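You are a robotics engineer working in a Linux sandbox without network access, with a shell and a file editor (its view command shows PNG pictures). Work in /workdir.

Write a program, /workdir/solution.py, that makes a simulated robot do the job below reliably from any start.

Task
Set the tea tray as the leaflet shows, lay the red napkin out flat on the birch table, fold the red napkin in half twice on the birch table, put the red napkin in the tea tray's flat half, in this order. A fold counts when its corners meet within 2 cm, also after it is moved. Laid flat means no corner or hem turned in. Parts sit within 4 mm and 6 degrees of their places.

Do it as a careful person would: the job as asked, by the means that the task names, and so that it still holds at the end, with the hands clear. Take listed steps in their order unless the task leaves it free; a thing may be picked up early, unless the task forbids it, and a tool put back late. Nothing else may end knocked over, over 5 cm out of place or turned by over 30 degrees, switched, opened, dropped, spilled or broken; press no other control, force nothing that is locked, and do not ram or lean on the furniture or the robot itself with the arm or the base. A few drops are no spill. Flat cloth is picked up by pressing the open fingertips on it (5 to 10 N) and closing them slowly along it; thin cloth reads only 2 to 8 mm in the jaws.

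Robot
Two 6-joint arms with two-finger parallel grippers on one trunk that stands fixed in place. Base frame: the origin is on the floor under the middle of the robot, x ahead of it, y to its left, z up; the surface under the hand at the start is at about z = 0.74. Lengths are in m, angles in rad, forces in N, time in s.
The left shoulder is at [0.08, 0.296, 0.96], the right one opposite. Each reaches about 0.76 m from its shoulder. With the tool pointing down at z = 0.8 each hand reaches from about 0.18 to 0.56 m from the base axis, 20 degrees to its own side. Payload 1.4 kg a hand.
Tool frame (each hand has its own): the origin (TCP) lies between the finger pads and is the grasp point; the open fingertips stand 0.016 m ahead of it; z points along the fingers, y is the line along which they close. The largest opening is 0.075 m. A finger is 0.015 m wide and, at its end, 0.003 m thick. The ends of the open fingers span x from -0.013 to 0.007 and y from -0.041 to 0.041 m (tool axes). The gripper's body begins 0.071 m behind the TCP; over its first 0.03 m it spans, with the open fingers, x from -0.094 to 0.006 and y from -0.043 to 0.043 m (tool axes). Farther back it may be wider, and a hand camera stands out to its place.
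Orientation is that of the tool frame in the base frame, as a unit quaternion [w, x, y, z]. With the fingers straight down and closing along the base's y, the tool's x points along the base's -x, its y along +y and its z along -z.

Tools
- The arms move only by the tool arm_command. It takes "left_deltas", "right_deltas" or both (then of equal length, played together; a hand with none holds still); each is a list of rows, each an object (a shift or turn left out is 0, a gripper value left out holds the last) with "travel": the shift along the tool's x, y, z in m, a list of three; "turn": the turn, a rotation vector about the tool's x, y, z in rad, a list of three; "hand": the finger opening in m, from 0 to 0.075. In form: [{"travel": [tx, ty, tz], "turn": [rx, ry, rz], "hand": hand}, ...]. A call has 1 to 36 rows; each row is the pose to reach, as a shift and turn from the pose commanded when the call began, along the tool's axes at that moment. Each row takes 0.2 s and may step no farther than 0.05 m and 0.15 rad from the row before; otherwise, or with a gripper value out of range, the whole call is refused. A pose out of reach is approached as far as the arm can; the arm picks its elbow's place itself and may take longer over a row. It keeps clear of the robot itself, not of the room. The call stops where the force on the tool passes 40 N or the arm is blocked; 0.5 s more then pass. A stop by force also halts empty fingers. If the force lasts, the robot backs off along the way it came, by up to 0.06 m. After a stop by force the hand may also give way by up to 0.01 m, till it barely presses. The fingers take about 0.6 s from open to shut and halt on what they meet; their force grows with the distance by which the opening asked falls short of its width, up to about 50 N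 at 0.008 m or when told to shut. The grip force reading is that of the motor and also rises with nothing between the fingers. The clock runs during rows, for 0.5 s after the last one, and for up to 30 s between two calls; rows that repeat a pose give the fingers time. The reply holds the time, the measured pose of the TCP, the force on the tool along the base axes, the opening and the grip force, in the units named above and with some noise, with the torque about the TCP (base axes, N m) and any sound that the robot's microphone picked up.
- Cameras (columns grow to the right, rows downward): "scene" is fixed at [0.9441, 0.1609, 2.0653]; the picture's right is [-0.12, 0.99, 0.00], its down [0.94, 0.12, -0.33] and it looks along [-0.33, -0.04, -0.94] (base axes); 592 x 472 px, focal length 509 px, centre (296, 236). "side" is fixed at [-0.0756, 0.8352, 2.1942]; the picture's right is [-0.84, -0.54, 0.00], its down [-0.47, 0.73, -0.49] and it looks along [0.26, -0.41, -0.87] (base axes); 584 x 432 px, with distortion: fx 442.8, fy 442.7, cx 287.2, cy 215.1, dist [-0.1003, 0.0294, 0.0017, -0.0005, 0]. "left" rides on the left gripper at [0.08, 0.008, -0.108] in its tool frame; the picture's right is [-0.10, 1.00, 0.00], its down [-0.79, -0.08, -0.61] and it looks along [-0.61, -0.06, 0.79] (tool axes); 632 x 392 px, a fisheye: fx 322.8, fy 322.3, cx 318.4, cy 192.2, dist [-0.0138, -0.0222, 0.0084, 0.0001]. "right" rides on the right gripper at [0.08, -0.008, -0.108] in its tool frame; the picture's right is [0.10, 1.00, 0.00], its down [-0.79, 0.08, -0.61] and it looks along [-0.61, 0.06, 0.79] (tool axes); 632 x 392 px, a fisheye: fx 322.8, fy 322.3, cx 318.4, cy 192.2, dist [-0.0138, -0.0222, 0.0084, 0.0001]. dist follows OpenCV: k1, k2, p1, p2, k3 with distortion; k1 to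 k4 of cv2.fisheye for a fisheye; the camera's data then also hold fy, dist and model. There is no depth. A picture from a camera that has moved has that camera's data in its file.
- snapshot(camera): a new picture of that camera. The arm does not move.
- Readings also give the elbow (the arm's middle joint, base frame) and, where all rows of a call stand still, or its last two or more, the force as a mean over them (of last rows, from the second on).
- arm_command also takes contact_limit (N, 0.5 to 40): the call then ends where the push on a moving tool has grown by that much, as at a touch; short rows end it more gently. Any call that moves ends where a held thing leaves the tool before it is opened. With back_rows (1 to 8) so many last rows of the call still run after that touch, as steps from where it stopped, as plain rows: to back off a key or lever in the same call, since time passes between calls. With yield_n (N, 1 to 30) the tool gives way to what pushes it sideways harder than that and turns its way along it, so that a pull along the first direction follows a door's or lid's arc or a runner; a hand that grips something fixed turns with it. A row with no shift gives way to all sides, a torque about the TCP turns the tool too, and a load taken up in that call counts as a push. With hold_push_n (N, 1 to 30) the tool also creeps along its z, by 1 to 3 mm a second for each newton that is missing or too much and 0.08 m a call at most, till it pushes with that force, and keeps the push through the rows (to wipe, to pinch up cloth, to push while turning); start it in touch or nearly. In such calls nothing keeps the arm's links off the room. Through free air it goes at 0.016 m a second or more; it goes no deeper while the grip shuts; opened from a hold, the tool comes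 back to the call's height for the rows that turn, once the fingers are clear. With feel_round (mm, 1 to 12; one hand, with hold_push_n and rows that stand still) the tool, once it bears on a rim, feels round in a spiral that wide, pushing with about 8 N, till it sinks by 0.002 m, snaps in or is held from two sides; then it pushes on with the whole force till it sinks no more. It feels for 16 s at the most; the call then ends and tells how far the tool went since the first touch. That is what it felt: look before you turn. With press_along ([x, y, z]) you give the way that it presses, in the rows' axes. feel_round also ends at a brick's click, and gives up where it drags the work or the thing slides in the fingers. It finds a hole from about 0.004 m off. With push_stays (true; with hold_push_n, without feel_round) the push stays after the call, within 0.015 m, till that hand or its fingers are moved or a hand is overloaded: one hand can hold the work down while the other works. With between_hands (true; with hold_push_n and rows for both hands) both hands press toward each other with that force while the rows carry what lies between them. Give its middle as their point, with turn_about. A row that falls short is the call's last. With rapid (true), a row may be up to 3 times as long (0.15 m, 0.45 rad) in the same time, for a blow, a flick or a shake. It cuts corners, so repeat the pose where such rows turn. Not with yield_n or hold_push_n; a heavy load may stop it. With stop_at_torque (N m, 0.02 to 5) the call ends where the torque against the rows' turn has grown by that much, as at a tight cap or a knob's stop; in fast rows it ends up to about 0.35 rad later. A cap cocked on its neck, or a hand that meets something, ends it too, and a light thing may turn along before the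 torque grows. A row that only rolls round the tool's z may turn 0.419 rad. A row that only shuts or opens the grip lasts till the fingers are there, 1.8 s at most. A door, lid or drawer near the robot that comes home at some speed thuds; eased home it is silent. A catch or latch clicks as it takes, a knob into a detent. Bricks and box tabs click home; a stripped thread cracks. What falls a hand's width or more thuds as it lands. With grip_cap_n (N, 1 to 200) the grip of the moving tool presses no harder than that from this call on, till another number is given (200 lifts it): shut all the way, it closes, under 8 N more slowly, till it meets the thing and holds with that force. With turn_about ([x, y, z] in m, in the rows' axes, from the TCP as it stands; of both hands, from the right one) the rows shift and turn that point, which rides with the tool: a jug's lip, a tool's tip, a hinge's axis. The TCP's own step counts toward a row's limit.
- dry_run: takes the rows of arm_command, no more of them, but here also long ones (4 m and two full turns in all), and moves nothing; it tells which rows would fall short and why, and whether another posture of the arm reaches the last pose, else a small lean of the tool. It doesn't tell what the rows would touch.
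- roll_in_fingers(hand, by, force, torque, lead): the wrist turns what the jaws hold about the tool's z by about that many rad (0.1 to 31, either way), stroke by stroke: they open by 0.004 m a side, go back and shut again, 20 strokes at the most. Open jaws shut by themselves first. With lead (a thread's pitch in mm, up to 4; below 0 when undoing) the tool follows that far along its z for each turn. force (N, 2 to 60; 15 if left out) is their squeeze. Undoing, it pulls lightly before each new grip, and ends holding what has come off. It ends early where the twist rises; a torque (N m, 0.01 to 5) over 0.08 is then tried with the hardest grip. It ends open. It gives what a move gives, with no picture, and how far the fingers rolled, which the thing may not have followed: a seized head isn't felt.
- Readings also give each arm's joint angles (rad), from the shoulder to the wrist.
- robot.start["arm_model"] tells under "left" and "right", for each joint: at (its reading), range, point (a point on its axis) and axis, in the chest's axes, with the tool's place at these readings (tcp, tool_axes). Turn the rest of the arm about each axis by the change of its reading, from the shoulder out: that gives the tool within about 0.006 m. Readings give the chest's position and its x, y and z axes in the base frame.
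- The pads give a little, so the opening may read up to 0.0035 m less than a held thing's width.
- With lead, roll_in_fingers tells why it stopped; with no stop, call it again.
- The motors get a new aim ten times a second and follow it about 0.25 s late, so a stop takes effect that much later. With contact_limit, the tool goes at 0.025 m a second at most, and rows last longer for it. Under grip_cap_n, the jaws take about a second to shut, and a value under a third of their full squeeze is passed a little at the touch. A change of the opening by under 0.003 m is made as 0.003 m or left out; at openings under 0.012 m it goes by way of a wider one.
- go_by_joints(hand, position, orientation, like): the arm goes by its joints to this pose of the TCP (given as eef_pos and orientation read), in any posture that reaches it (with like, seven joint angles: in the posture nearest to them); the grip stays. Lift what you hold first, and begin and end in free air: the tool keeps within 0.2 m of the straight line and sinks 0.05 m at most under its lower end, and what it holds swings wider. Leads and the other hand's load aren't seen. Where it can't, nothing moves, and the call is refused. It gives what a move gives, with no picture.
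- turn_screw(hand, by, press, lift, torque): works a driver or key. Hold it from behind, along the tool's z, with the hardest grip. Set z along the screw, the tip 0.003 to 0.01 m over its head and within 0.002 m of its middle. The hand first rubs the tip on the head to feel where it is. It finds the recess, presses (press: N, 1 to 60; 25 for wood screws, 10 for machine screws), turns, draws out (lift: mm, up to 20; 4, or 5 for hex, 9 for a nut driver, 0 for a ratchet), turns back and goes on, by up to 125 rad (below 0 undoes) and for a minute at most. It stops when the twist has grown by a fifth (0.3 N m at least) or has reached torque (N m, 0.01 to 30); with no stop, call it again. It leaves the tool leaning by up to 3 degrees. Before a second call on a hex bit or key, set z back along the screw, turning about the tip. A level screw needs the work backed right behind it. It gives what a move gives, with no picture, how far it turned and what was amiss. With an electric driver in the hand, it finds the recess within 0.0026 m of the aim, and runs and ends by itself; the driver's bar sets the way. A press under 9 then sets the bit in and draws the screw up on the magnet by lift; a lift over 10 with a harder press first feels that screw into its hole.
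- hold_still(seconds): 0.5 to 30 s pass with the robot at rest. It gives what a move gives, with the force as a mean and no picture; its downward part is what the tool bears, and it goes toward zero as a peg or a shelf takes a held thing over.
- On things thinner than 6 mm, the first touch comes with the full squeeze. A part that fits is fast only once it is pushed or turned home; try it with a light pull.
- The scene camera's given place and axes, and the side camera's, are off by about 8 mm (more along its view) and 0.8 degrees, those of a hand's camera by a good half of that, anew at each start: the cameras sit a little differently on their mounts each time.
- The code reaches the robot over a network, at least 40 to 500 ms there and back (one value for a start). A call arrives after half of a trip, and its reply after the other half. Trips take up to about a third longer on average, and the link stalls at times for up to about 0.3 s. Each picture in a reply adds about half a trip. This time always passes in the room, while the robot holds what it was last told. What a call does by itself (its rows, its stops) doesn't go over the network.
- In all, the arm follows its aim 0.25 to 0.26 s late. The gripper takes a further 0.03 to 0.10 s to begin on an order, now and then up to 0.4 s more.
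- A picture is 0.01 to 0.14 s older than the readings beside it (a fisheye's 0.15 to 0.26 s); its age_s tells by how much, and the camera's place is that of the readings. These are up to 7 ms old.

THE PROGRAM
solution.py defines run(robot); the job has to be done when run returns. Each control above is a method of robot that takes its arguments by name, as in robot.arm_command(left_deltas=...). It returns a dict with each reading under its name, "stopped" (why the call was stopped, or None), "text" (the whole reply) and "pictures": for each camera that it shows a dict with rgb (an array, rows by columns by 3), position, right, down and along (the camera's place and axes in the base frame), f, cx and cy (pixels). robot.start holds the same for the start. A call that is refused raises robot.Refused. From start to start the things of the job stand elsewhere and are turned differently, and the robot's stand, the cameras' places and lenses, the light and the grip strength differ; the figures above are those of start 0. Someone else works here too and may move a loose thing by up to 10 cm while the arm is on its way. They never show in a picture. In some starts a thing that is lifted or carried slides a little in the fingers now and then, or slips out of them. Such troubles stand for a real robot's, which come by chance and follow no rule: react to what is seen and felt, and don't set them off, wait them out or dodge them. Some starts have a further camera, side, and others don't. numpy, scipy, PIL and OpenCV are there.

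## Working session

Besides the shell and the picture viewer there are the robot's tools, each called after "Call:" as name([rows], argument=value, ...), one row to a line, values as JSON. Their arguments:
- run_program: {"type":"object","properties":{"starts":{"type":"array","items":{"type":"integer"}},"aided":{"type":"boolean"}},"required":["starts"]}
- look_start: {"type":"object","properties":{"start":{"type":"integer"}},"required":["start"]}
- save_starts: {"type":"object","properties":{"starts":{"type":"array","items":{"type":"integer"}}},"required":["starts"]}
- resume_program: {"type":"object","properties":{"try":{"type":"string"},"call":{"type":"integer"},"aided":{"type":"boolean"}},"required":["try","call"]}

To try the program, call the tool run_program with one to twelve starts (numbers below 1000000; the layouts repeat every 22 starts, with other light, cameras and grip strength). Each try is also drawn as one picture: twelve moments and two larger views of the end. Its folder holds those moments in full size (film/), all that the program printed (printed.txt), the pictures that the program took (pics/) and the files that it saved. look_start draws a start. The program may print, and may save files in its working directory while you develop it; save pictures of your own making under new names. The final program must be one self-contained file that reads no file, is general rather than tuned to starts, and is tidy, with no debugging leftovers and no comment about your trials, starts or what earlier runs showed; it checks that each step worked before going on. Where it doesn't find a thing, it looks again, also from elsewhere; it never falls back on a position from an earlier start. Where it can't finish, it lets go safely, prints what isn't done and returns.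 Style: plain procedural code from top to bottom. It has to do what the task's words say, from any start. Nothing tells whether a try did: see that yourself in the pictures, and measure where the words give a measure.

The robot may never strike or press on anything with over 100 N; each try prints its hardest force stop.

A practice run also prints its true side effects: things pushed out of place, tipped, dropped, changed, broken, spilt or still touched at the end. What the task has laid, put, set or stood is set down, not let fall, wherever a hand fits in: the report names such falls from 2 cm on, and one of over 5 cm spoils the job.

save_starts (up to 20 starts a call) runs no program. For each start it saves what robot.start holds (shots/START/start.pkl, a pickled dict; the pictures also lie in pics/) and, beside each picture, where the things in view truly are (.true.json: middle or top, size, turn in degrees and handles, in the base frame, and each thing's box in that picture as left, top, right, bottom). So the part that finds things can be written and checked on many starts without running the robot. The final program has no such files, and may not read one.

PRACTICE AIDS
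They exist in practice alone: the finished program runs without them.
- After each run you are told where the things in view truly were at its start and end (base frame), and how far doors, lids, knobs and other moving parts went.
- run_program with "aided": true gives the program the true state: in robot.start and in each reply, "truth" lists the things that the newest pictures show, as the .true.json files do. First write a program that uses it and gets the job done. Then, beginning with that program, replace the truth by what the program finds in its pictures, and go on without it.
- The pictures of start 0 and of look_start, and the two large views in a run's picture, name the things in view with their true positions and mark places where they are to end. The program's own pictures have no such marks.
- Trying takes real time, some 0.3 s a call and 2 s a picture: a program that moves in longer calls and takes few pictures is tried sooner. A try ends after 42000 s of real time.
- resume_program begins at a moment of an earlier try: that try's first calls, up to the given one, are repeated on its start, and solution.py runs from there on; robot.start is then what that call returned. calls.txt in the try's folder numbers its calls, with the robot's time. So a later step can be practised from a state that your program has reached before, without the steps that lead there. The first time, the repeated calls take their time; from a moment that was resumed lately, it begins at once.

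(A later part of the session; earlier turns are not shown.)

```bash
cd /workdir && cp -r src src_bak23 && wc -l src/*.py && ls runs | tail -14
```

```text
   289 src/a_base.py
   272 src/b_vision.py
   250 src/c_room.py
   755 src/d_parts.py
   155 src/e_cloth.py
   416 src/f_hands.py
   286 src/g_lay.py
   326 src/h_fold.py
   142 src/z_run.py
  2891 total
142_start429
143_start425
144_start440
144_start441
144_start442
144_start443
144_start444
144_start447
144_start448
144_start453
144_start455
144_start459
144_start460
144_start461
```

```bash
cd /workdir && cut -c1-200 runs/144_start461/dbg.txt | grep -v '^ *$' | head -150
```

```text
table [0.674  0.1415 0.0127] 0.50625
board [0.3651 0.3261 0.0133] 0.6590909090909091
tray [0.5673 0.3262 0.0238] 0.9477611940298507
calibration [0.95 0.69 0.71 0.78 0.79 0.69 0.51 0.76 0.57 0.82 0.88 0.54 0.42 0.7  0.95 0.92] {'table': array([ 0.6787,  0.1688, -0.0045]), 'board': array([ 0.3638,  0.3451, -0.0022]), 'tray': array([
       -0.0022,  0.003 ,  0.0032]), 'right': array([ 0.0034,  0.0149,  0.0256,  0.0363,  0.0392,  0.0248,  0.0212,  0.0479, -0.0061,  0.0084,  0.0018,  0.0029,  0.0054, -0.0123,  0.0002,  0.0017, -0.0
        0.0046, -0.0007, -0.001 ]), 'scene': array([-0.0068,  0.0019, -0.0137,  0.0085,  0.0132,  0.0106]), 'side': array([0., 0., 0., 0., 0., 0.])}
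SHOT 34 flat t 64 open 0.36 top 53 sides [103, 162, 250, 168] diag [256, 130] z [11, 1, 1, 1] w [750, 750]
CHECKPOINT flat0 call 34 t 63.9
FLAT [] 0.335 [185. 258. 194. 120.] [14. 27. 17.  3.] 30 far flat False
  slide 0.62 {'r': [(75, 0), (75, 0)]} {'r': [[0.15, -0.36], [0.08, -0.15]]}
  look 38 [ 0.  0.  1. 26.] [ 0.2 -0.6  0.8  2.4  3.   3.4  0.   0.   0.   0.   0. ]
  cloth shift right [-2.  2.] 0.97
SHOT 50 flat t 96 open 0.74 top 44 sides [154, 260, 317, 235] diag [337, 326] z [12, 1, 0, 1] w [750, 750]
CHECKPOINT flat1 call 50 t 95.5
FLAT ['spread'] 0.73 [301. 178. 302. 331.] [ 8. 46. 19. 20.] 36 far flat False
  slide 0.61 {'l': [(-150, 0), (-150, 0)], 'r': [(-15, 10), (-15, 10)]} {'l': [[0.16, -0.22], [0.03, -0.18], [0.16, -0.18]], 'r': [[0.11, -0.4], [0.02, -0.42], [0.15, -0.42]]}
  look 55 [ 0.    0.    0.82 33.  ] [ 1.   0.1  2.3 -1.6 -3.  -4.8  0.   0.   0.   0.   0. ]
  cloth shift left [-2.  2.] 1.0
  look 56 [ 0.  0.  1. 13.] [-0.3  0.9  0.2 -2.  -0.5 -0.9  0.   0.   0.   0.   0. ]
  cloth shift right [-4. -2.] 0.99
SHOT 68 flat t 136 open 0.93 top 20 sides [242, 276, 315, 310] diag [437, 363] z [1, 0, 1, 1] w [747, 750]
CHECKPOINT flat2 call 68 t 135.8
FLAT ['comb'] 0.917 [294. 290. 303. 323.] [ 7. 47.  3.  9.] 35 far flat False
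  hem 0.74 [[0.35, -0.15], [0.05, -0.14]] 0.18 {'r': [(-2, 40), (90, 40)], 'l': [(-166, 10), (-75, 10)]}
  hem 0.51 [[0.05, -0.14], [0.04, -0.44]] 1.0 {'l': [(-90, 0), (-90, 0)], 'r': [(88, 0), (90, 0)]}
  hem 0.06 [[0.04, -0.44], [0.33, -0.37]] -inf None
  hem 0.03 [[0.33, -0.37], [0.35, -0.15]] -inf None
  !! 70 149.4 ['the left forearm leant on something, up to 18 N']
  look 73 [ 0.94 17.    0.56 32.  ] [ 1.4  4.2 -1.4 -6.5  3.8  1.9  0.1 -0.2 -0.3  0.   0. ]
  cloth shift right [-2.  2.] 0.96
  look 74 [ 0.  0.  1. 50.] [-1.1  0.9 -1.  -2.1 -3.1 -6.   0.   0.   0.   0.   0. ]
  cloth shift left [-2. -0.] 0.99
  above {'r': array([-3. ,  0.8, 28.3]), 'l': array([ 1.3,  1.6, 28.9])}
  press {'r': (array([ 0.9,  0.3, -1.2]), 8.0, -0.1), 'l': (array([2.9, 1.9, 3.2]), 13.1, -0.5)}
  press {'r': (array([ 3.6,  0.1, -1.5]), 9.0, -0.0), 'l': (array([2. , 1.4, 3.4]), 11.7, -0.2)}
  press {'r': (array([ 3.2,  0.6, -1.8]), 9.2, 0.1), 'l': (array([ 0.1, -0. ,  3. ]), 11.2, 0.0)}
  pinch {'r': (0.0021, array([ 4.3, -0.4,  1.9])), 'l': (0.0019, array([ 3.3, -0.6,  1.2]))}
  taut 1 [248. 230. 240.]
SHOT 94 hang t 182 open 0.16 top 311 sides [189, 235, 180, 189] diag [286, 274] z [259, 72, 78, 255] w [19, 19]
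  lying True 76
SHOT 99 laid t 190 open 0.56 top 53 sides [176, 243, 177, 182] diag [291, 257] z [16, 4, 1, 1] w [19, 19]
SHOT 107 flat t 201 open 0.58 top 36 sides [188, 244, 159, 188] diag [299, 247] z [15, 4, 1, 1] w [750, 746]
CHECKPOINT flat3 call 107 t 201.1
FLAT ['lay'] 0.567 [265. 225. 266. 194.] [ 3. 14. 12.  7.] 12 far flat False
  slide 0.61 {'r': [(0, 10), (0, 10)]} {'r': [[0.14, -0.28], [0.14, -0.28], [0.25, -0.27]]}
  look 111 [  0.9  113.     0.63  29.  ] [-2.9  0.8  3.1 -0.3  3.4 -6.3  0.4 -0.5  0.2  0.   0. ]
  cloth shift right [-0.  4.] 1.0
SHOT 123 flat t 229 open 0.59 top 35 sides [188, 243, 161, 175] diag [296, 240] z [10, 4, 1, 3] w [750, 746]
CHECKPOINT flat4 call 123 t 228.8
FLAT ['draw'] 0.581 [268. 265. 268. 175.] [ 3. 15. 16.  6.] 13 far flat False
  hem 0.44 [[0.31, -0.39], [0.28, -0.13]] 0.48 {'r': [(84, 0), (-90, 0)], 'l': [(-79, 20), (60, 0)]}
  hem 0.16 [[0.07, -0.41], [0.31, -0.39]] 0.11 {'l': [(-10, 40), (-90, 40)], 'r': [(-2, 20), (-90, 20)]}
  hem 0.15 [[0.28, -0.13], [0.1, -0.17]] -1.32 {'r': [(26, 20), (90, 15)], 'l': [(-1, 48), (74, 21)]}
  hem 0.11 [[0.1, -0.17], [0.07, -0.41]] 0.98 {'l': [(-77, 0), (-90, 0)], 'r': [(-268, 10), (90, 10)]}
  look 127 [ 0.  0.  1. 31.] [ 1.3  1.8 -2.3 -4.5  1.6  1.7  0.   0.   0.   0.   0. ]
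  cloth shift right [-0.  2.] 0.97
  look 128 [ 0.  0.  1. 31.] [-0.4 -0.2  0.1  5.9 -0.9 -4.7  0.   0.   0.   0.   0. ]
  cloth shift left [-2.  4.] 0.99
  above {'r': array([-2.9, -1.3, 30.7]), 'l': array([ 0.6,  5.9, 28.6])}
  press {'r': (array([-0.5, -0.4,  0.5]), 8.0, 0.2), 'l': (array([-0.3,  0.8, -0.2]), 5.4, 0.1)}
  press {'r': (array([-0.6, -0.2,  0.2]), 9.5, 0.2), 'l': (array([-0.2,  0.7, -0.7]), 6.1, -0.0)}
  press {'r': (array([-1. , -0.5, -0.5]), 12.8, 0.1), 'l': (array([-0.7,  0.5, -0.8]), 7.7, -0.0)}
  !! 138 253.1 ['stopped in row 1 (right hand): the held thing left the tool; the commanded pose is now the measured one']
  !! 140 255.1 ['stopped in row 1 (left hand): the held thing left the tool; the commanded pose is now the measured one']
  pinch {'r': (0.0078, array([ 2.5, -1.4,  2.6])), 'l': (0.0019, array([ 1.3, -1.9,  0.8]))}
  taut 1 [226. 206. 240.]
SHOT 148 hang t 269 open 0.15 top 311 sides [113, 181, 203, 160] diag [154, 267] z [180, 269, 287, 89] w [21, 26]
  lying True 13
SHOT 153 laid t 276 open 0.24 top 56 sides [115, 189, 144, 124] diag [131, 232] z [29, 7, 36, 1] w [19, 26]
SHOT 162 flat t 289 open 0.26 top 44 sides [89, 214, 152, 126] diag [178, 207] z [24, 1, 1, 1] w [750, 750]
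CHECKPOINT flat5 call 162 t 288.7
FLAT ['lay'] 0.227 [161. 110. 150. 238.] [14.  2.  5.  4.] 23 far flat False
  slide 0.62 {'r': [(75, 0), (75, 0)]} {'r': [[0.05, -0.38], [0.08, -0.49]]}
  look 166 [ 0.    0.    0.86 19.  ] [-0.6 -1.5  2.2 11.   9.1  5.2  0.   0.   0.   0.   0. ]
  cloth shift right [-0.  4.] 0.89
SHOT 178 flat t 318 open 0.26 top 34 sides [96, 210, 138, 118] diag [166, 209] z [16, 1, 1, 1] w [750, 750]
CHECKPOINT flat6 call 178 t 318.1
FLAT ['spread'] 0.235 [248. 179.  98. 155.] [16. 24.  2.  6.] 21 far flat False
  slide -0.24 {'l': [(75, 40), (75, 40)], 'r': [(0, 10), (0, 10)]} {'l': [[0.14, -0.32], [0.03, -0.21], [0.16, -0.21]], 'r': [[0.15, -0.36], [0.02, -0.32], [0.15, -0.32]]}
  look 183 [ 0.  0.  1. 14.] [ 0.1 -0.  -0.  -5.4  1.7 -7.2  0.   0.   0.   0.   0. ]
  cloth shift left [-0. -0.] 0.98
  look 184 [ 0.  0.  1. 20.] [-1.3  1.7  1.2 -2.1 -5.3  1.7  0.   0.   0.   0.   0. ]
  cloth shift right [ 6. -2.] 0.92
SHOT 196 flat t 354 open 0.26 top 37 sides [88, 217, 152, 102] diag [178, 185] z [19, 1, 0, 1] w [749, 747]
CHECKPOINT flat7 call 196 t 353.8
FLAT ['comb'] 0.236 [232.  52. 206. 169.] [ 4. 10.  6.  8.] 24 far flat False
  slide 0.62 {'r': [(0, 0), (0, 0)]} {'r': [[0.07, -0.34], [0.07, -0.34], [0.19, -0.27]]}
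  look 200 [  0.85 101.     0.56  35.  ] [-0.   0.3  1.2  8.3 -2.8 -2.1  0.2 -0.   0.6  0.   0. ]
  cloth shift right [ 6. -0.] 0.93
SHOT 212 flat t 381 open 0.26 top 37 sides [87, 222, 145, 98] diag [177, 179] z [22, 1, 1, 1] w [749, 747]
CHECKPOINT flat8 call 212 t 381.1
FLAT ['draw'] 0.227 [259. 176.  87. 147.] [ 8. 34.  1.  3.] 19 far flat False
  slide 0.62 {'r': [(75, 0), (75, 0)]} {'r': [[0.23, -0.37], [0.08, -0.49]]}
  look 216 [ 0.    0.    0.97 35.  ] [ 1.   1.5 -2.2 -2.9  0.1  0.2  0.   0.   0.   0.   0. ]
  cloth shift right [-0. -0.] 0.93
SHOT 229 flat t 414 open 0.27 top 32 sides [104, 235, 148, 110] diag [175, 211] z [19, 1, -6, 1] w [749, 750]
CHECKPOINT flat9 call 229 t 414.2
FLAT ['spread'] 0.245 [274. 181.  90. 164.] [17. 29.  1.  4.] 27 far flat False
  slide -0.24 {'l': [(60, 40), (60, 40)], 'r': [(0, 10), (0, 10)]} {'l': [[0.12, -0.34], [0.03, -0.22], [0.16, -0.22]], 'r': [[0.13, -0.38], [0.02, -0.33], [0.15, -0.33]]}
  look 233 [0.  0.  0.6 9. ] [ 0.1 -0.1 -0.2 -0.6  0.9 -1.3  0.   0.   0.   0.   0. ]
  cloth shift left [-0.  2.] 0.99
  look 234 [ 0.    0.    0.94 16.  ] [-1.  -0.2  0.7 -1.5 -4.9 -0.2  0.   0.   0.   0.   0. ]
  cloth shift right [ 6. -2.] 0.95
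SHOT 247 flat t 453 open 0.26 top 46 sides [99, 230, 159, 104] diag [172, 198] z [23, 1, 19, 1] w [749, 750]
CHECKPOINT flat10 call 247 t 453.4
FLAT ['comb'] 0.242 [269. 188.  88. 154.] [ 4. 37.  1.  5.] 26 far flat False
  slide 0.62 {'r': [(0, 0), (0, 0)]} {'r': [[0.07, -0.35], [0.07, -0.35], [0.19, -0.27]]}
  look 251 [ 0.84 92.    0.42 25.  ] [-0.6  0.3  1.5  6.7 -3.  -1.6 -0.   0.1  0.8  0.   0. ]
  cloth shift right [6. 2.] 0.93
SHOT 263 flat t 481 open 0.26 top 44 sides [91, 227, 149, 99] diag [175, 185] z [22, 1, 1, 1] w [749, 750]
CHECKPOINT flat11 call 263 t 481.3
FLAT ['draw'] 0.231 [268. 184.  90. 143.] [ 5. 37.  1.  4.] 26 far flat False
  slide 0.62 {'r': [(75, 0), (75, 0)]} {'r': [[0.24, -0.38], [0.08, -0.49]]}
  look 267 [ 0.    0.    0.97 36.  ] [ 1.   1.6 -2.3 -3.6  0.6  0.2  0.   0.   0.   0.   0. ]
  cloth shift right [ 2. -0.] 0.95
SHOT 279 flat t 513 open 0.28 top 38 sides [100, 241, 148, 115] diag [171, 212] z [19, 1, 5, 1] w [749, 749]
CHECKPOINT flat12 call 279 t 512.9
FLAT ['spread'] 0.253 [228. 101. 151. 307.] [81.  2.  8.  2.] 32 far flat False
  slide 0.07 {'l': [(-105, 40), (-105, 40)], 'r': [(-15, 20), (-15, 20)]} {'l': [[0.12, -0.35], [0.03, -0.21], [0.12, -0.21]], 'r': [[0.12, -0.4], [0.02, -0.33], [0.11, -0.33]]}
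  look 284 [ 0.    0.    0.83 24.  ] [ 0.7 -0.6  0.   2.4  3.6 -5.1  0.   0.   0.   0.   0. ]
  cloth shift left [-0. -0.] 0.95
  look 285 [ 0.  0.  1. 13.] [-0.7  0.9 -0.2 -3.4 -1.6  0.6  0.   0.   0.   0.   0. ]
  cloth shift right [-0. -6.] 0.97
SHOT 297 flat t 550 open 0.36 top 23 sides [191, 214, 212, 125] diag [217, 279] z [13, -130, -115, 1] w [750, 750]
CHECKPOINT flat13 call 297 t 550.1
FLAT ['comb'] 0.293 [169. 142. 190. 206.] [ 1.  2. 32.  5.] 20 far flat False
  slide 0.62 {'r': [(0, 0), (0, 0)]} {'r': [[0.09, -0.28], [0.09, -0.28], [0.2, -0.27]]}
  look 301 [  0.98 135.     0.63  38.  ] [-3.2 -1.   1.4  3.2 -1.9 -4.5 -0.1 -0.2  0.7  0.   0. ]
  cloth shift right [16. -4.] 0.99
SHOT 313 flat t 578 open 0.52 top 32 sides [224, 230, 285, 118] diag [248, 334] z [15, 22, 1, 1] w [750, 750]
CHECKPOINT flat14 call 313 t 577.9
FLAT ['draw'] 0.518 [235. 274. 144. 306.] [ 3.  2.  3. 34.] 30 far flat False
  slide 0.61 {'r': [(0, 10), (0, 10)]} {'r': [[0.16, -0.29], [0.16, -0.29], [0.27, -0.27]]}
  look 317 [  0.89 114.     0.47  20.  ] [-1.   1.5  1.5 -0.5 -0.3 -2.2  0.2  0.1 -0.4  0.   0. ]
  cloth shift right [ 2. -8.] 1.0
SHOT 329 flat t 606 open 0.51 top 32 sides [227, 230, 277, 110] diag [250, 327] z [13, 22, 1, 1] w [750, 750]
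CHECKPOINT flat15 call 329 t 605.9
FLAT ['draw'] 0.495 [226. 262. 144. 285.] [ 7.  6.  6. 31.] 22 far flat False
  hem 0.28 [[0.37, -0.2], [0.09, -0.2]] -0.49 {'r': [(-2, 30), (90, 15)], 'l': [(-171, 20), (-90, 25)]}
  hem 0.13 [[0.33, -0.17], [0.09, -0.2]] -0.01 {'r': [(40, 40), (90, 40)], 'l': [(-171, 30), (-90, 20)]}
  hem 0.08 [[0.09, -0.2], [0.11, -0.41]] 0.94 {'l': [(-81, 10), (-90, 10)], 'r': [(-57, 20), (-90, 20)]}
  hem 0.07 [[0.11, -0.41], [0.36, -0.29]] -inf None
  look 334 [ 0.  0.  1. 25.] [-0.  -0.2  0.9  3.3 -1.4 -3.   0.   0.   0.   0.   0. ]
  cloth shift left [-2.  2.] 0.99
  look 335 [ 0.  0.  1. 12.] [ 0.5  1.5  0.3 -4.7 -1.5  1.8  0.   0.   0.   0.   0. ]
  cloth shift right [ 2. -4.] 0.96
  above {'l': array([ 5.3,  0.6, 30.3]), 'r': array([-3.1, -2.4, 28.8])}
  press {'l': (array([-0.9,  1.7, -0.3]), 8.0, 0.0), 'r': (array([-0.7,  0.5,  1.8]), 8.2, -0.1)}
  press {'l': (array([-0.9,  1.8, -1.2]), 8.9, -0.2), 'r': (array([-0.4, -0. ,  1.8]), 6.0, -0.1)}
  press {'l': (array([-1.7,  1.2, -1.4]), 12.8, -0.3), 'r': (array([-0.5, -0.8,  1.2]), 7.8, -0.0)}
```

```bash
cd /workdir && grep -E '^(SHOT|FLAT|F1|F2|not done|The|could)' runs/144_start461/dbg.txt | cut -c1-150 | tail -70
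```

```text
SHOT 34 flat t 64 open 0.36 top 53 sides [103, 162, 250, 168] diag [256, 130] z [11, 1, 1, 1] w [750, 750]
FLAT [] 0.335 [185. 258. 194. 120.] [14. 27. 17.  3.] 30 far flat False
SHOT 50 flat t 96 open 0.74 top 44 sides [154, 260, 317, 235] diag [337, 326] z [12, 1, 0, 1] w [750, 750]
FLAT ['spread'] 0.73 [301. 178. 302. 331.] [ 8. 46. 19. 20.] 36 far flat False
SHOT 68 flat t 136 open 0.93 top 20 sides [242, 276, 315, 310] diag [437, 363] z [1, 0, 1, 1] w [747, 750]
FLAT ['comb'] 0.917 [294. 290. 303. 323.] [ 7. 47.  3.  9.] 35 far flat False
SHOT 94 hang t 182 open 0.16 top 311 sides [189, 235, 180, 189] diag [286, 274] z [259, 72, 78, 255] w [19, 19]
SHOT 99 laid t 190 open 0.56 top 53 sides [176, 243, 177, 182] diag [291, 257] z [16, 4, 1, 1] w [19, 19]
SHOT 107 flat t 201 open 0.58 top 36 sides [188, 244, 159, 188] diag [299, 247] z [15, 4, 1, 1] w [750, 746]
FLAT ['lay'] 0.567 [265. 225. 266. 194.] [ 3. 14. 12.  7.] 12 far flat False
SHOT 123 flat t 229 open 0.59 top 35 sides [188, 243, 161, 175] diag [296, 240] z [10, 4, 1, 3] w [750, 746]
FLAT ['draw'] 0.581 [268. 265. 268. 175.] [ 3. 15. 16.  6.] 13 far flat False
SHOT 148 hang t 269 open 0.15 top 311 sides [113, 181, 203, 160] diag [154, 267] z [180, 269, 287, 89] w [21, 26]
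SHOT 153 laid t 276 open 0.24 top 56 sides [115, 189, 144, 124] diag [131, 232] z [29, 7, 36, 1] w [19, 26]
SHOT 162 flat t 289 open 0.26 top 44 sides [89, 214, 152, 126] diag [178, 207] z [24, 1, 1, 1] w [750, 750]
FLAT ['lay'] 0.227 [161. 110. 150. 238.] [14.  2.  5.  4.] 23 far flat False
SHOT 178 flat t 318 open 0.26 top 34 sides [96, 210, 138, 118] diag [166, 209] z [16, 1, 1, 1] w [750, 750]
FLAT ['spread'] 0.235 [248. 179.  98. 155.] [16. 24.  2.  6.] 21 far flat False
SHOT 196 flat t 354 open 0.26 top 37 sides [88, 217, 152, 102] diag [178, 185] z [19, 1, 0, 1] w [749, 747]
FLAT ['comb'] 0.236 [232.  52. 206. 169.] [ 4. 10.  6.  8.] 24 far flat False
SHOT 212 flat t 381 open 0.26 top 37 sides [87, 222, 145, 98] diag [177, 179] z [22, 1, 1, 1] w [749, 747]
FLAT ['draw'] 0.227 [259. 176.  87. 147.] [ 8. 34.  1.  3.] 19 far flat False
SHOT 229 flat t 414 open 0.27 top 32 sides [104, 235, 148, 110] diag [175, 211] z [19, 1, -6, 1] w [749, 750]
FLAT ['spread'] 0.245 [274. 181.  90. 164.] [17. 29.  1.  4.] 27 far flat False
SHOT 247 flat t 453 open 0.26 top 46 sides [99, 230, 159, 104] diag [172, 198] z [23, 1, 19, 1] w [749, 750]
FLAT ['comb'] 0.242 [269. 188.  88. 154.] [ 4. 37.  1.  5.] 26 far flat False
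SHOT 263 flat t 481 open 0.26 top 44 sides [91, 227, 149, 99] diag [175, 185] z [22, 1, 1, 1] w [749, 750]
FLAT ['draw'] 0.231 [268. 184.  90. 143.] [ 5. 37.  1.  4.] 26 far flat False
SHOT 279 flat t 513 open 0.28 top 38 sides [100, 241, 148, 115] diag [171, 212] z [19, 1, 5, 1] w [749, 749]
FLAT ['spread'] 0.253 [228. 101. 151. 307.] [81.  2.  8.  2.] 32 far flat False
SHOT 297 flat t 550 open 0.36 top 23 sides [191, 214, 212, 125] diag [217, 279] z [13, -130, -115, 1] w [750, 750]
FLAT ['comb'] 0.293 [169. 142. 190. 206.] [ 1.  2. 32.  5.] 20 far flat False
SHOT 313 flat t 578 open 0.52 top 32 sides [224, 230, 285, 118] diag [248, 334] z [15, 22, 1, 1] w [750, 750]
FLAT ['draw'] 0.518 [235. 274. 144. 306.] [ 3.  2.  3. 34.] 30 far flat False
SHOT 329 flat t 606 open 0.51 top 32 sides [227, 230, 277, 110] diag [250, 327] z [13, 22, 1, 1] w [750, 750]
FLAT ['draw'] 0.495 [226. 262. 144. 285.] [ 7.  6.  6. 31.] 22 far flat False
SHOT 355 hang t 647 open 0.12 top 325 sides [242, 198, 206, 165] diag [272, 301] z [64, 303, 282, 78] w [21, 32]
SHOT 360 laid t 654 open 0.6 top 58 sides [241, 202, 240, 174] diag [304, 306] z [1, 33, 37, 1] w [21, 32]
SHOT 368 flat t 670 open 0.62 top 23 sides [263, 182, 245, 191] diag [293, 331] z [1, -51, -93, 1] w [749, 746]
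FLAT ['lay'] 0.574 [223. 256. 246. 220.] [2. 1. 7. 6.] 8 far flat False
SHOT 384 flat t 698 open 0.78 top 28 sides [308, 209, 311, 191] diag [352, 384] z [1, 17, 9, 1] w [749, 746]
FLAT ['draw'] 0.772 [234. 301. 248. 312.] [3. 5. 7. 7.] 12 far flat False
SHOT 400 flat t 725 open 0.8 top 24 sides [308, 221, 310, 189] diag [349, 391] z [1, 3, 10, 1] w [749, 746]
FLAT ['draw'] 0.786 [247. 300. 249. 310.] [6. 3. 5. 8.] 7 far flat False
SHOT 427 hang t 772 open 0.12 top 307 sides [227, 253, 194, 293] diag [351, 332] z [50, 263, 263, 70] w [21, 19]
SHOT 432 laid t 779 open 0.76 top 46 sides [278, 241, 246, 309] diag [391, 364] z [1, 6, 27, 1] w [21, 19]
SHOT 440 flat t 790 open 0.73 top 14 sides [213, 250, 237, 311] diag [383, 328] z [1, -52, -94, 1] w [750, 750]
FLAT ['lay'] 0.703 [222. 308. 223. 299.] [19.  4.  6.  3.] 14 far flat True
SHOT 457 flat t 820 open 0.96 top 19 sides [310, 278, 311, 313] diag [434, 423] z [1, -1, 1, 1] w [750, 750]
FLAT ['dip'] 0.993 [311. 312. 327. 294.] [11.  5.  7.  9.] 13 far flat True
SHOT 474 flat t 848 open 0.97 top 20 sides [310, 296, 309, 313] diag [434, 434] z [1, 8, 1, 1] w [750, 750]
FLAT ['draw'] 0.974 [309. 314. 310. 292.] [2. 6. 6. 6.] 7 far flat True
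SHOT 491 flat t 878 open 0.85 top 7 sides [284, 306, 267, 307] diag [406, 418] z [1, -53, -55, 1] w [746, 750]
FLAT ['push'] 0.833 [311. 259. 304. 261.] [3. 6. 3. 5.] 4 far flat True
SHOT 507 flat t 908 open 0.98 top 7 sides [316, 305, 308, 311] diag [435, 442] z [1, -3, -14, 1] w [746, 750]
FLAT ['dip'] 0.976 [308. 310. 306. 302.] [2. 1. 4. 7.] 5 far flat True
```

```bash
cd /workdir && cat src/g_lay.py
```

```text
# ---------------------------------------------------------------- laying the napkin flat

MIDDLE = -0.295                            # the napkin is worked on this far from the table's middle line
LAYING = [(0.1, 0, 0.05), (0.4, 0.115, 0.16), (0.7, 0.23, 0.23), (1, 0.355, 0.255), (1, 0.275, 0.18), (1, 0.195, 0.1),
          (1, 0.12, 0.06), (1, 0.057, 0.048), (1, 0, 0)]


def table_spot(w, ahead, aside):
    """A spot given by its distance from the table's near edge and from its middle line."""
    return apply(on_table(w["places"]["table"]), (ahead - TABLE[0], aside, 0))[:2]


def table_coords(w, spots):
    """The distances of spots from the table's near edge and from its middle line."""
    return turned(np.asarray(spots) - w["places"]["table"][:2], -w["places"]["table"][2]) + (TABLE[0], 0)


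def rim_of(middle, angle, halves):
    """Points round a rectangle."""
    points = grid((1, 0.25), (1, 0.25))
    return middle + turned(points[np.abs(points).max(1) == 1] * halves, angle)


def free_room(w, spots):
    """How far some spots keep from the tray, the drying board and the leaflet; and from the table's edges."""
    tray, board, table = (turned(spots - w["places"][name][:2], -w["places"][name][2]) for name in ("tray", "board", "table"))
    things = [np.max(np.abs(tray) - TRAY, -1), np.max(np.abs(board) - BOARD, -1), np.max((0, -0.18) - table, -1)]
    return np.min(things), np.min(np.array(TABLE) - np.abs(table))


def crease_spots(middle, across, reach):
    """The hands' spots on a line: the left hand's to the left, as seen along the direction `across`."""
    return {hand: middle + side * reach * toward(across + np.pi / 2) for hand, side in zip(HANDS, (1, -1))}


def taking_mark(w, spots, closing):
    """How well the hands can pinch the cloth at their spots, closing in a direction."""
    askew = {hand: (hand in spots) * (8 * wrapped(TURNS, np.pi) ** 2 + SLIDING) for hand in HANDS}
    which, _, marks = stances(w, spots, {hand: closing for hand in spots}, askew)
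    return np.max(np.where(marks > 0, marks, -np.inf) - np.add.outer(*(askew[hand][which[hand]] for hand in HANDS)) / 2)


def tipped(trail, angle):
    """The rotation vector that tilts fingers which point down toward a direction."""
    return angle * np.cross(np.r_[toward(trail), 0], UP)


def plan_lay(w, spots, closings):
    """The best way to hang the napkin up by spots on two opposite hems, whichever hand takes which, and to draw it over
    the table toward the near edge: a mark and the routes."""
    plans, ahead = [], w["places"]["table"][2]
    for hands in (HANDS, HANDS[::-1]):
        taken = dict(zip(hands, spots))
        turn = wrapped(ahead - bearing(taken["left"] - taken["right"]) + np.pi / 2)
        choices = [(-0.3 * (hands != HANDS) - 3 * abs(aside) - 0.3 * abs(tip_over),
                    crease_spots(table_spot(w, -0.012, MIDDLE + aside), ahead, SIDE / 2 - 0.015),
                    {hand: ahead for hand in HANDS}, turn, toward(ahead), tipped(ahead, tip_over), LAYING)
                   for aside, tip_over in grid((0.02, 0.02), (30 * DEG, 15 * DEG))]
        plans.append(plan_carry(w, taken, dict(zip(hands, closings)), choices, (4, 4, 1, 0.5), 0.032))
    return max(plans, key=lambda plan: plan[0])


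def lay_by_hem(w, red, routes):
    """Hang the napkin up and draw it down onto the table; and if enough of it lies there to hold the rest, on over the
    near edge, so that the end beyond the fingers falls open. False if it couldn't be taken."""
    if not take_cloth(w, red, routes, 7):
        return False
    along = unit(routes["left"][-1][:3, 3] - routes["right"][-1][:3, 3])
    slack = {hand: route[:1] + [shifted(step, -0.02 * side * along) for step in route[1:-1]]
             for (hand, route), side in zip(sorted(routes.items()), (1, -1))}
    held = carry(w, slack, 0.15, 0.014)
    rows = map_axes(w)[0] > table_spot(w, 0.13, MIDDLE)[0]
    lying = np.sum(red_map(w, take(w, w["fixed"][0]))[rows] > 0) * CELL ** 2 / SIDE
    print("  lying", held, round(lying * 1000))  #DBG
    share = np.clip((lying - 0.045) / 0.04, 0.15, 1) if held else 0.15
    ends = {hand: shifted(route[-1], (aim(w, hand) - route[-2])[:3, 3] + (1 - share) * (route[-2] - route[-1])[:3, 3] * (1, 1, 0))
            for hand, route in routes.items()}
    move_hands(w, {hand: [between(aim(w, hand), shifted(end, 0.025 * UP), 0.8), end] for hand, end in ends.items()}, 0.08, rest=2)
    shot(w, "laid", HANDS)  #DBG
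    withdraw(w, HANDS, 0.03)
    return True


def full_square(outline):
    """The corners that the napkin would have if all of its outline that isn't turned in stayed where it is."""
    def corners_of(x):
        return x[:2] + np.array([(0, 0), (1, 0), (1, 1), (0, 1)]) @ toward(x[2:]) * SIDE

    def misfit(x):
        gaps = beyond(corners_of(x), outline) / 0.003
        return np.r_[np.where(gaps > 0, gaps / 2, np.tanh(gaps / 2)), (x[3] - x[2] - np.pi / 2) / DEG / 2]

    corners = four_corners(outline)
    starts = [np.r_[corner, angle, angle + np.pi / 2] for corner, side in zip(corners, bearing(sides_of(corners)))
              for angle in (side, side - 8 * DEG)]
    return corners_of(min((least_squares(misfit, start, max_nfev=30) for start in starts), key=lambda found: found.cost).x)


def is_flat(outline, curled=False):
    """Whether an outline is that of the whole napkin: four full, straight hems that end in sharp corners, or in
    `curled` ones, which stand up a little and so look blunt."""
    corners = four_corners(outline)
    sharp = corner_marks(outline)[0][(tips_of(outline)[:, None] + np.arange(-4, 5)) % len(outline)].max(1)
    return (max(cdist(corners, outline).min(1).max(), np.abs(beyond(corners, outline)).max()) < 0.0135 + 0.002 * curled
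            and (curled or sharp.min() > 0.16) and np.linalg.norm(sides_of(corners), axis=1).min() > SIDE - 0.011)


def far_side_is_flat(outline):
    """Whether the side of an outline that is farthest from the robot is a full, straight hem with square corners."""
    corners = four_corners(outline)
    corners = np.roll(corners, -np.argmax((corners + sides_of(corners) / 2)[:, 0]), 0)
    sides, points = sides_of(corners), outline[beyond(corners[:2], outline) < 0.08]
    return (np.linalg.norm(sides[0]) > SIDE - 0.016 and cdist(corners[:2], outline).min(1).max() < 0.018
            and np.abs(beyond(corners, points)).max() < 0.016 and np.abs(unit(sides[[1, 3]]) @ unit(sides[0])).max() < 0.2)


def near_side(w, outline):
    """The left and the right end of the side that is nearest to the robot."""
    points = full_square(outline) if area_of(outline) > 0.75 * SIDE ** 2 else outline
    ahead, aside = table_coords(w, points).T
    return np.array([points[np.argmax(side * aside - 1.2 * ahead)] for side in (1, -1)])


def spread(w, red, outline):
    """Draw a heap out by the near corner on its roomier side."""
    marks, inward = corner_marks(outline)
    ahead, aside = table_coords(w, outline).T
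    side = np.sign(MIDDLE - aside.mean())
    corner = max(likely_corners(outline), key=lambda index: marks[index] + 8 * (side * aside[index] - ahead[index]))
    path = [outline[corner] + 0.028 * toward(inward[corner]), table_spot(w, 0.075, MIDDLE - 0.025 + 0.17 * side)]
    slide(w, red, [{hand: path} for hand in HANDS])


def push_over_edge(w, red, outline, depth, back):
    """With a hand near each side, `depth` behind the near hem, stretch the napkin and slide that hem over the table's
    edge, where what is turned under falls open. With `back`, draw it up again."""
    ends, options = near_side(w, outline), []
    along = unit(ends[0] - ends[1])
    behind, aside = cross(outline - ends.mean(0), along), (outline - ends.mean(0)) @ along
    for depth in depth - np.array([0, 0.02, 0.04]):
        gaps = np.abs(behind - min(depth, 0.7 * behind.max()))
        sides = aside[gaps < gaps.min() + 0.004]
        sides = np.array([sides.max() - 0.04, sides.min() + 0.04])
        stretch = np.clip(0.12 - (sides[0] - sides[1]) / 2, 0.005, 0.03)
        options.append({hand: [ends.mean(0) + side * along + depth * turned(along, -np.pi / 2)]
                        + [table_spot(w, ahead, MIDDLE + side + sign * stretch) for ahead in [0.03] + back * [depth + 0.04]]
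                        for hand, side, sign in zip(HANDS, sides, (1, -1))})
    return slide(w, red, options)


def draw_up(w, red, outline, dip):
    """Take the napkin near its far side, let `dip` of its length down over the table's edge, and draw it up again."""
    ahead, aside = table_coords(w, outline).T
    far = ahead[np.abs(aside - aside.mean()) < 0.045]
    far, corners = far[far > far.mean()].min(), four_corners(outline)
    askew = wrapped(bearing(sides_of(corners)[np.argmax((corners + sides_of(corners) / 2)[:, 0])]), np.pi / 2)
    askew *= area_of(outline) > 0.7 * SIDE ** 2
    paths = [[table_spot(w, far - inset, aside.mean()), table_spot(w, max(0.04, min(far, SIDE - dip if dip else far) - inset), aside.mean()),
              table_spot(w, min(SIDE + 0.03, far + 0.115) - inset, MIDDLE + 0.02)] for inset in (0.055, 0.08, 0.105)]
    slide(w, red, [{"right": path} for path in paths], [np.pi / 2 + askew, np.pi / 2, np.pi / 2])


def lay_by_best_hem(w, red, outline, hems, inset):
    """Lay the napkin by one of `hems`, each a mark and two indices of its outline. False if none could be taken.

    The fingers take the hems on either side of it, clear of the corners, whose tips would stay bent.
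    """
    best = (-np.inf, None)
    for mark, first, second in hems[:4]:
        stretches = outline[(np.array([[first], [second]]) + np.outer((-1, 1), np.arange(12, 39))) % len(outline)]
        closings = bearing(stretches[:, -1] - stretches[:, 0])
        worth, routes = plan_lay(w, stretches.mean(1) + inset * toward(closings + (-np.pi / 2, np.pi / 2)), closings)
        print("  hem", round(mark, 2), np.round(table_coords(w, outline[[first, second]]), 2).tolist(), round(worth, 2), routes and describe(routes))  #DBG
        if worth > -1.2:
            best = max(best, (worth + 4 * mark, routes), key=lambda plan: plan[0])
    return bool(best[1]) and lay_by_hem(w, red, best[1])


def shift_napkin(w, red, outline, middle, turn):
    """Slide the napkin till its middle is at a spot, and turn it, with a hand on each side."""
    corners = four_corners(outline)
    centre, way = corners.mean(0), middle - corners.mean(0)
    side = np.argmax(sides_of(corners)[:, 1])
    along = sides_of(corners)[side] / 2 - 0.04 * unit(sides_of(corners)[side])
    lead = np.clip(cross(unit(along), way) / 0.15, -0.3, 0.3) * sides_of(corners)[(side + 1) % 4]
    slide(w, red, [{hand: [centre + spot, middle + turned(spot, turn)]
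                    for hand, spot in zip(HANDS, (lead + share * along, lead - share * along))} for share in (1, 0.7)])


def turn_napkin(w, red, outline, sense):
    """Give the spread napkin a quarter turn, anticlockwise if `sense` is 1, in two slides with a hand on each side."""
    turn = sense * np.pi / 4
    for _ in range(2):
        centres = np.linspace(full_square(outline).mean(0), table_spot(w, 0.185, MIDDLE - 0.01), 3)
        slide(w, red, [{hand: centres + side * radius * toward(np.pi / 2 + lead + np.array([-0.5, 0, 0.5]) * turn)
                        for hand, side in zip(HANDS, (1, -1))} for radius in (0.12, 0.09) for lead in (0, 20 * DEG)])
        red, outline = see_napkin(w)
        shot(w, "turn", w["fixed"][:1])  #DBG
        askew = w["places"]["table"][2] - bearing(sides_of(full_square(outline))[0])
        turn = sense * min(sense * askew % (np.pi / 2), 60 * DEG)


def far_dog_ear(outline):
    """1 if a nearly flat napkin has its far left corner turned in, -1 if its far right one, else 0."""
    corners = four_corners(outline)
    (ahead, aside), missing = (corners - corners.mean(0)).T, cdist(corners, outline).min(1)
    blunt = np.argmax(missing * (ahead > 0))
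    return np.sign(aside[blunt]) * (missing[blunt] > 0.0135 and area_of(outline) > 0.92 * SIDE ** 2)


def shake_out(w, red, spot):
    """Lift the napkin by its top layer at a spot, so that its folds fall open, and draw it down again. True if it was."""
    trails = w["places"]["table"][2] + np.array([-45, 45]) * DEG
    choices = [(0, table_spot(w, 0.09, MIDDLE - 0.15 * np.sin(trail)), trail) for trail in trails]
    steps = [(0.1, 0, 0.05), (0.5, 0.12, 0.2), (1, 0.24, 0.3), (1, 0.12, 0.15), (1, 0, 0)]
    _, routes = max((plan_carry(w, {hand: spot}, {hand: 0}, [(worth, {hand: end}, {hand: 0}, 0, toward(trail), 0 * UP, steps)
                                                             for worth, end, trail in choices], (0, 0, 0.3, 0.05), 0.015)
                     for hand in HANDS), key=lambda plan: plan[0])
    print("  shake", round(_, 2), routes and describe(routes))  #DBG
    if not routes or not take_cloth(w, red, routes, 6):
        return False
    carry(w, routes, 0.15)
    withdraw(w, list(routes), 0.03)
    return True


def stroke_corner(w, red, outline):
    """Press shut fingertips on the cloth behind its bluntest corner: one holds it while the other strokes the corner down."""
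    corners = full_square(outline)
    blunt = cdist(corners, outline).min(1).argmax()
    inward = bearing(corners[blunt - 2] - corners[blunt])
    spots = corners[blunt] + np.outer((0.05, 0.01), toward(inward))
    mark, routes = max((plan_slide(w, {hand: spots}, [inward] * 2) for hand in HANDS), key=lambda plan: plan[0])
    print("  stroke", round(mark, 2), describe(routes), np.round(cdist(corners, outline).min(1) * 1000), table_coords(w, corners[blunt]))  #DBG
    hand, = routes
    targets = mark > -0.3 and hover(w, {hand: routes[hand][0]}, red, STROKE, True)
    if targets:
        press(w, targets, 4)
        tip, tilt, widths = tip_of(aim(w, hand)), pose(turn=rot(tipped(inward, -3.5 * DEG))), np.linspace(0, 0.056, 11)
        shot(w, "stroke", [hand])  #DBG
        poses = near_poses(shifted(aim(w, hand), -tip), np.outer(-0.008 - 0.55 * widths, np.r_[toward(inward), 0]))
        play(w, {hand: pose(tip) @ tilt @ poses}, {hand: STROKE + widths})
        shot(w, "stroke", [hand])  #DBG
        withdraw(w, [hand])
        shot(w, "stroke", [hand])  #DBG


def lay_flat(w):
    """Lay the napkin out till it is flat. Returns its map and its outline."""
    done = []
    for _ in range(24):
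        red, outline = see_napkin(w)
        area = area_of(outline) / SIDE ** 2
        since = done[len(done) - done[::-1].index("lay"):] if "lay" in done else done
        overhangs, far_side_flat = table_coords(w, outline)[:, 0].min() < 0.004, area > 0.6 and far_side_is_flat(outline)
        shot(w, "flat", w["fixed"][:1]); checkpoint(w, "flat%d" % _); corners = four_corners(outline)  #DBG
        print("FLAT", done[-1:], round(area, 3), np.round(np.linalg.norm(sides_of(corners), axis=1) * 1000), np.round(cdist(corners, outline).min(1) * 1000), round(np.abs(beyond(corners, outline)).max() * 1000), "far flat", far_side_flat)  #DBG
        if not overhangs and is_flat(outline, done.count("dip") > 1 and since.count("stroke") > 1):
            return red, outline
        if not overhangs and is_flat(outline, True) and since.count("stroke") < 2:
            stroke_corner(w, red, outline)
            done.append("stroke")
        elif done[-1:] == ["push"] or done[-1:] == ["lay"] and far_side_flat:
            draw_up(w, red, outline, 0.12 + 0.035 * since.count("dip"))
            done.append("dip")
        elif overhangs and done[-1:] != ["spread"] and done[-3:] != ["draw"] * 3:
            draw_up(w, red, outline, 0)
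            done.append("draw")
        elif area < 0.42 and "spread" not in since[-2:]:
            spread(w, red, outline)
            done.append("spread")
        elif far_dog_ear(outline) and since.count("turn") < 2:
            turn_napkin(w, red, outline, far_dog_ear(outline))
            done.append("turn")
        elif far_side_flat and since.count("push") < 2 + since.count("turn"):
            push_over_edge(w, red, outline, 0.085, False)
            done.append("push")
        elif done[-1:] in (["comb"], ["draw"], ["dip"]):
            laid = lay_by_best_hem(w, red, outline, likely_hems(outline), 0.015 + 0.006 * ("miss" in since))
            done.append("lay" if laid else "miss")
        else:
            push_over_edge(w, red, outline, 0.12, True)
            done.append("comb")
    raise RuntimeError("the napkin could not be laid flat")
```

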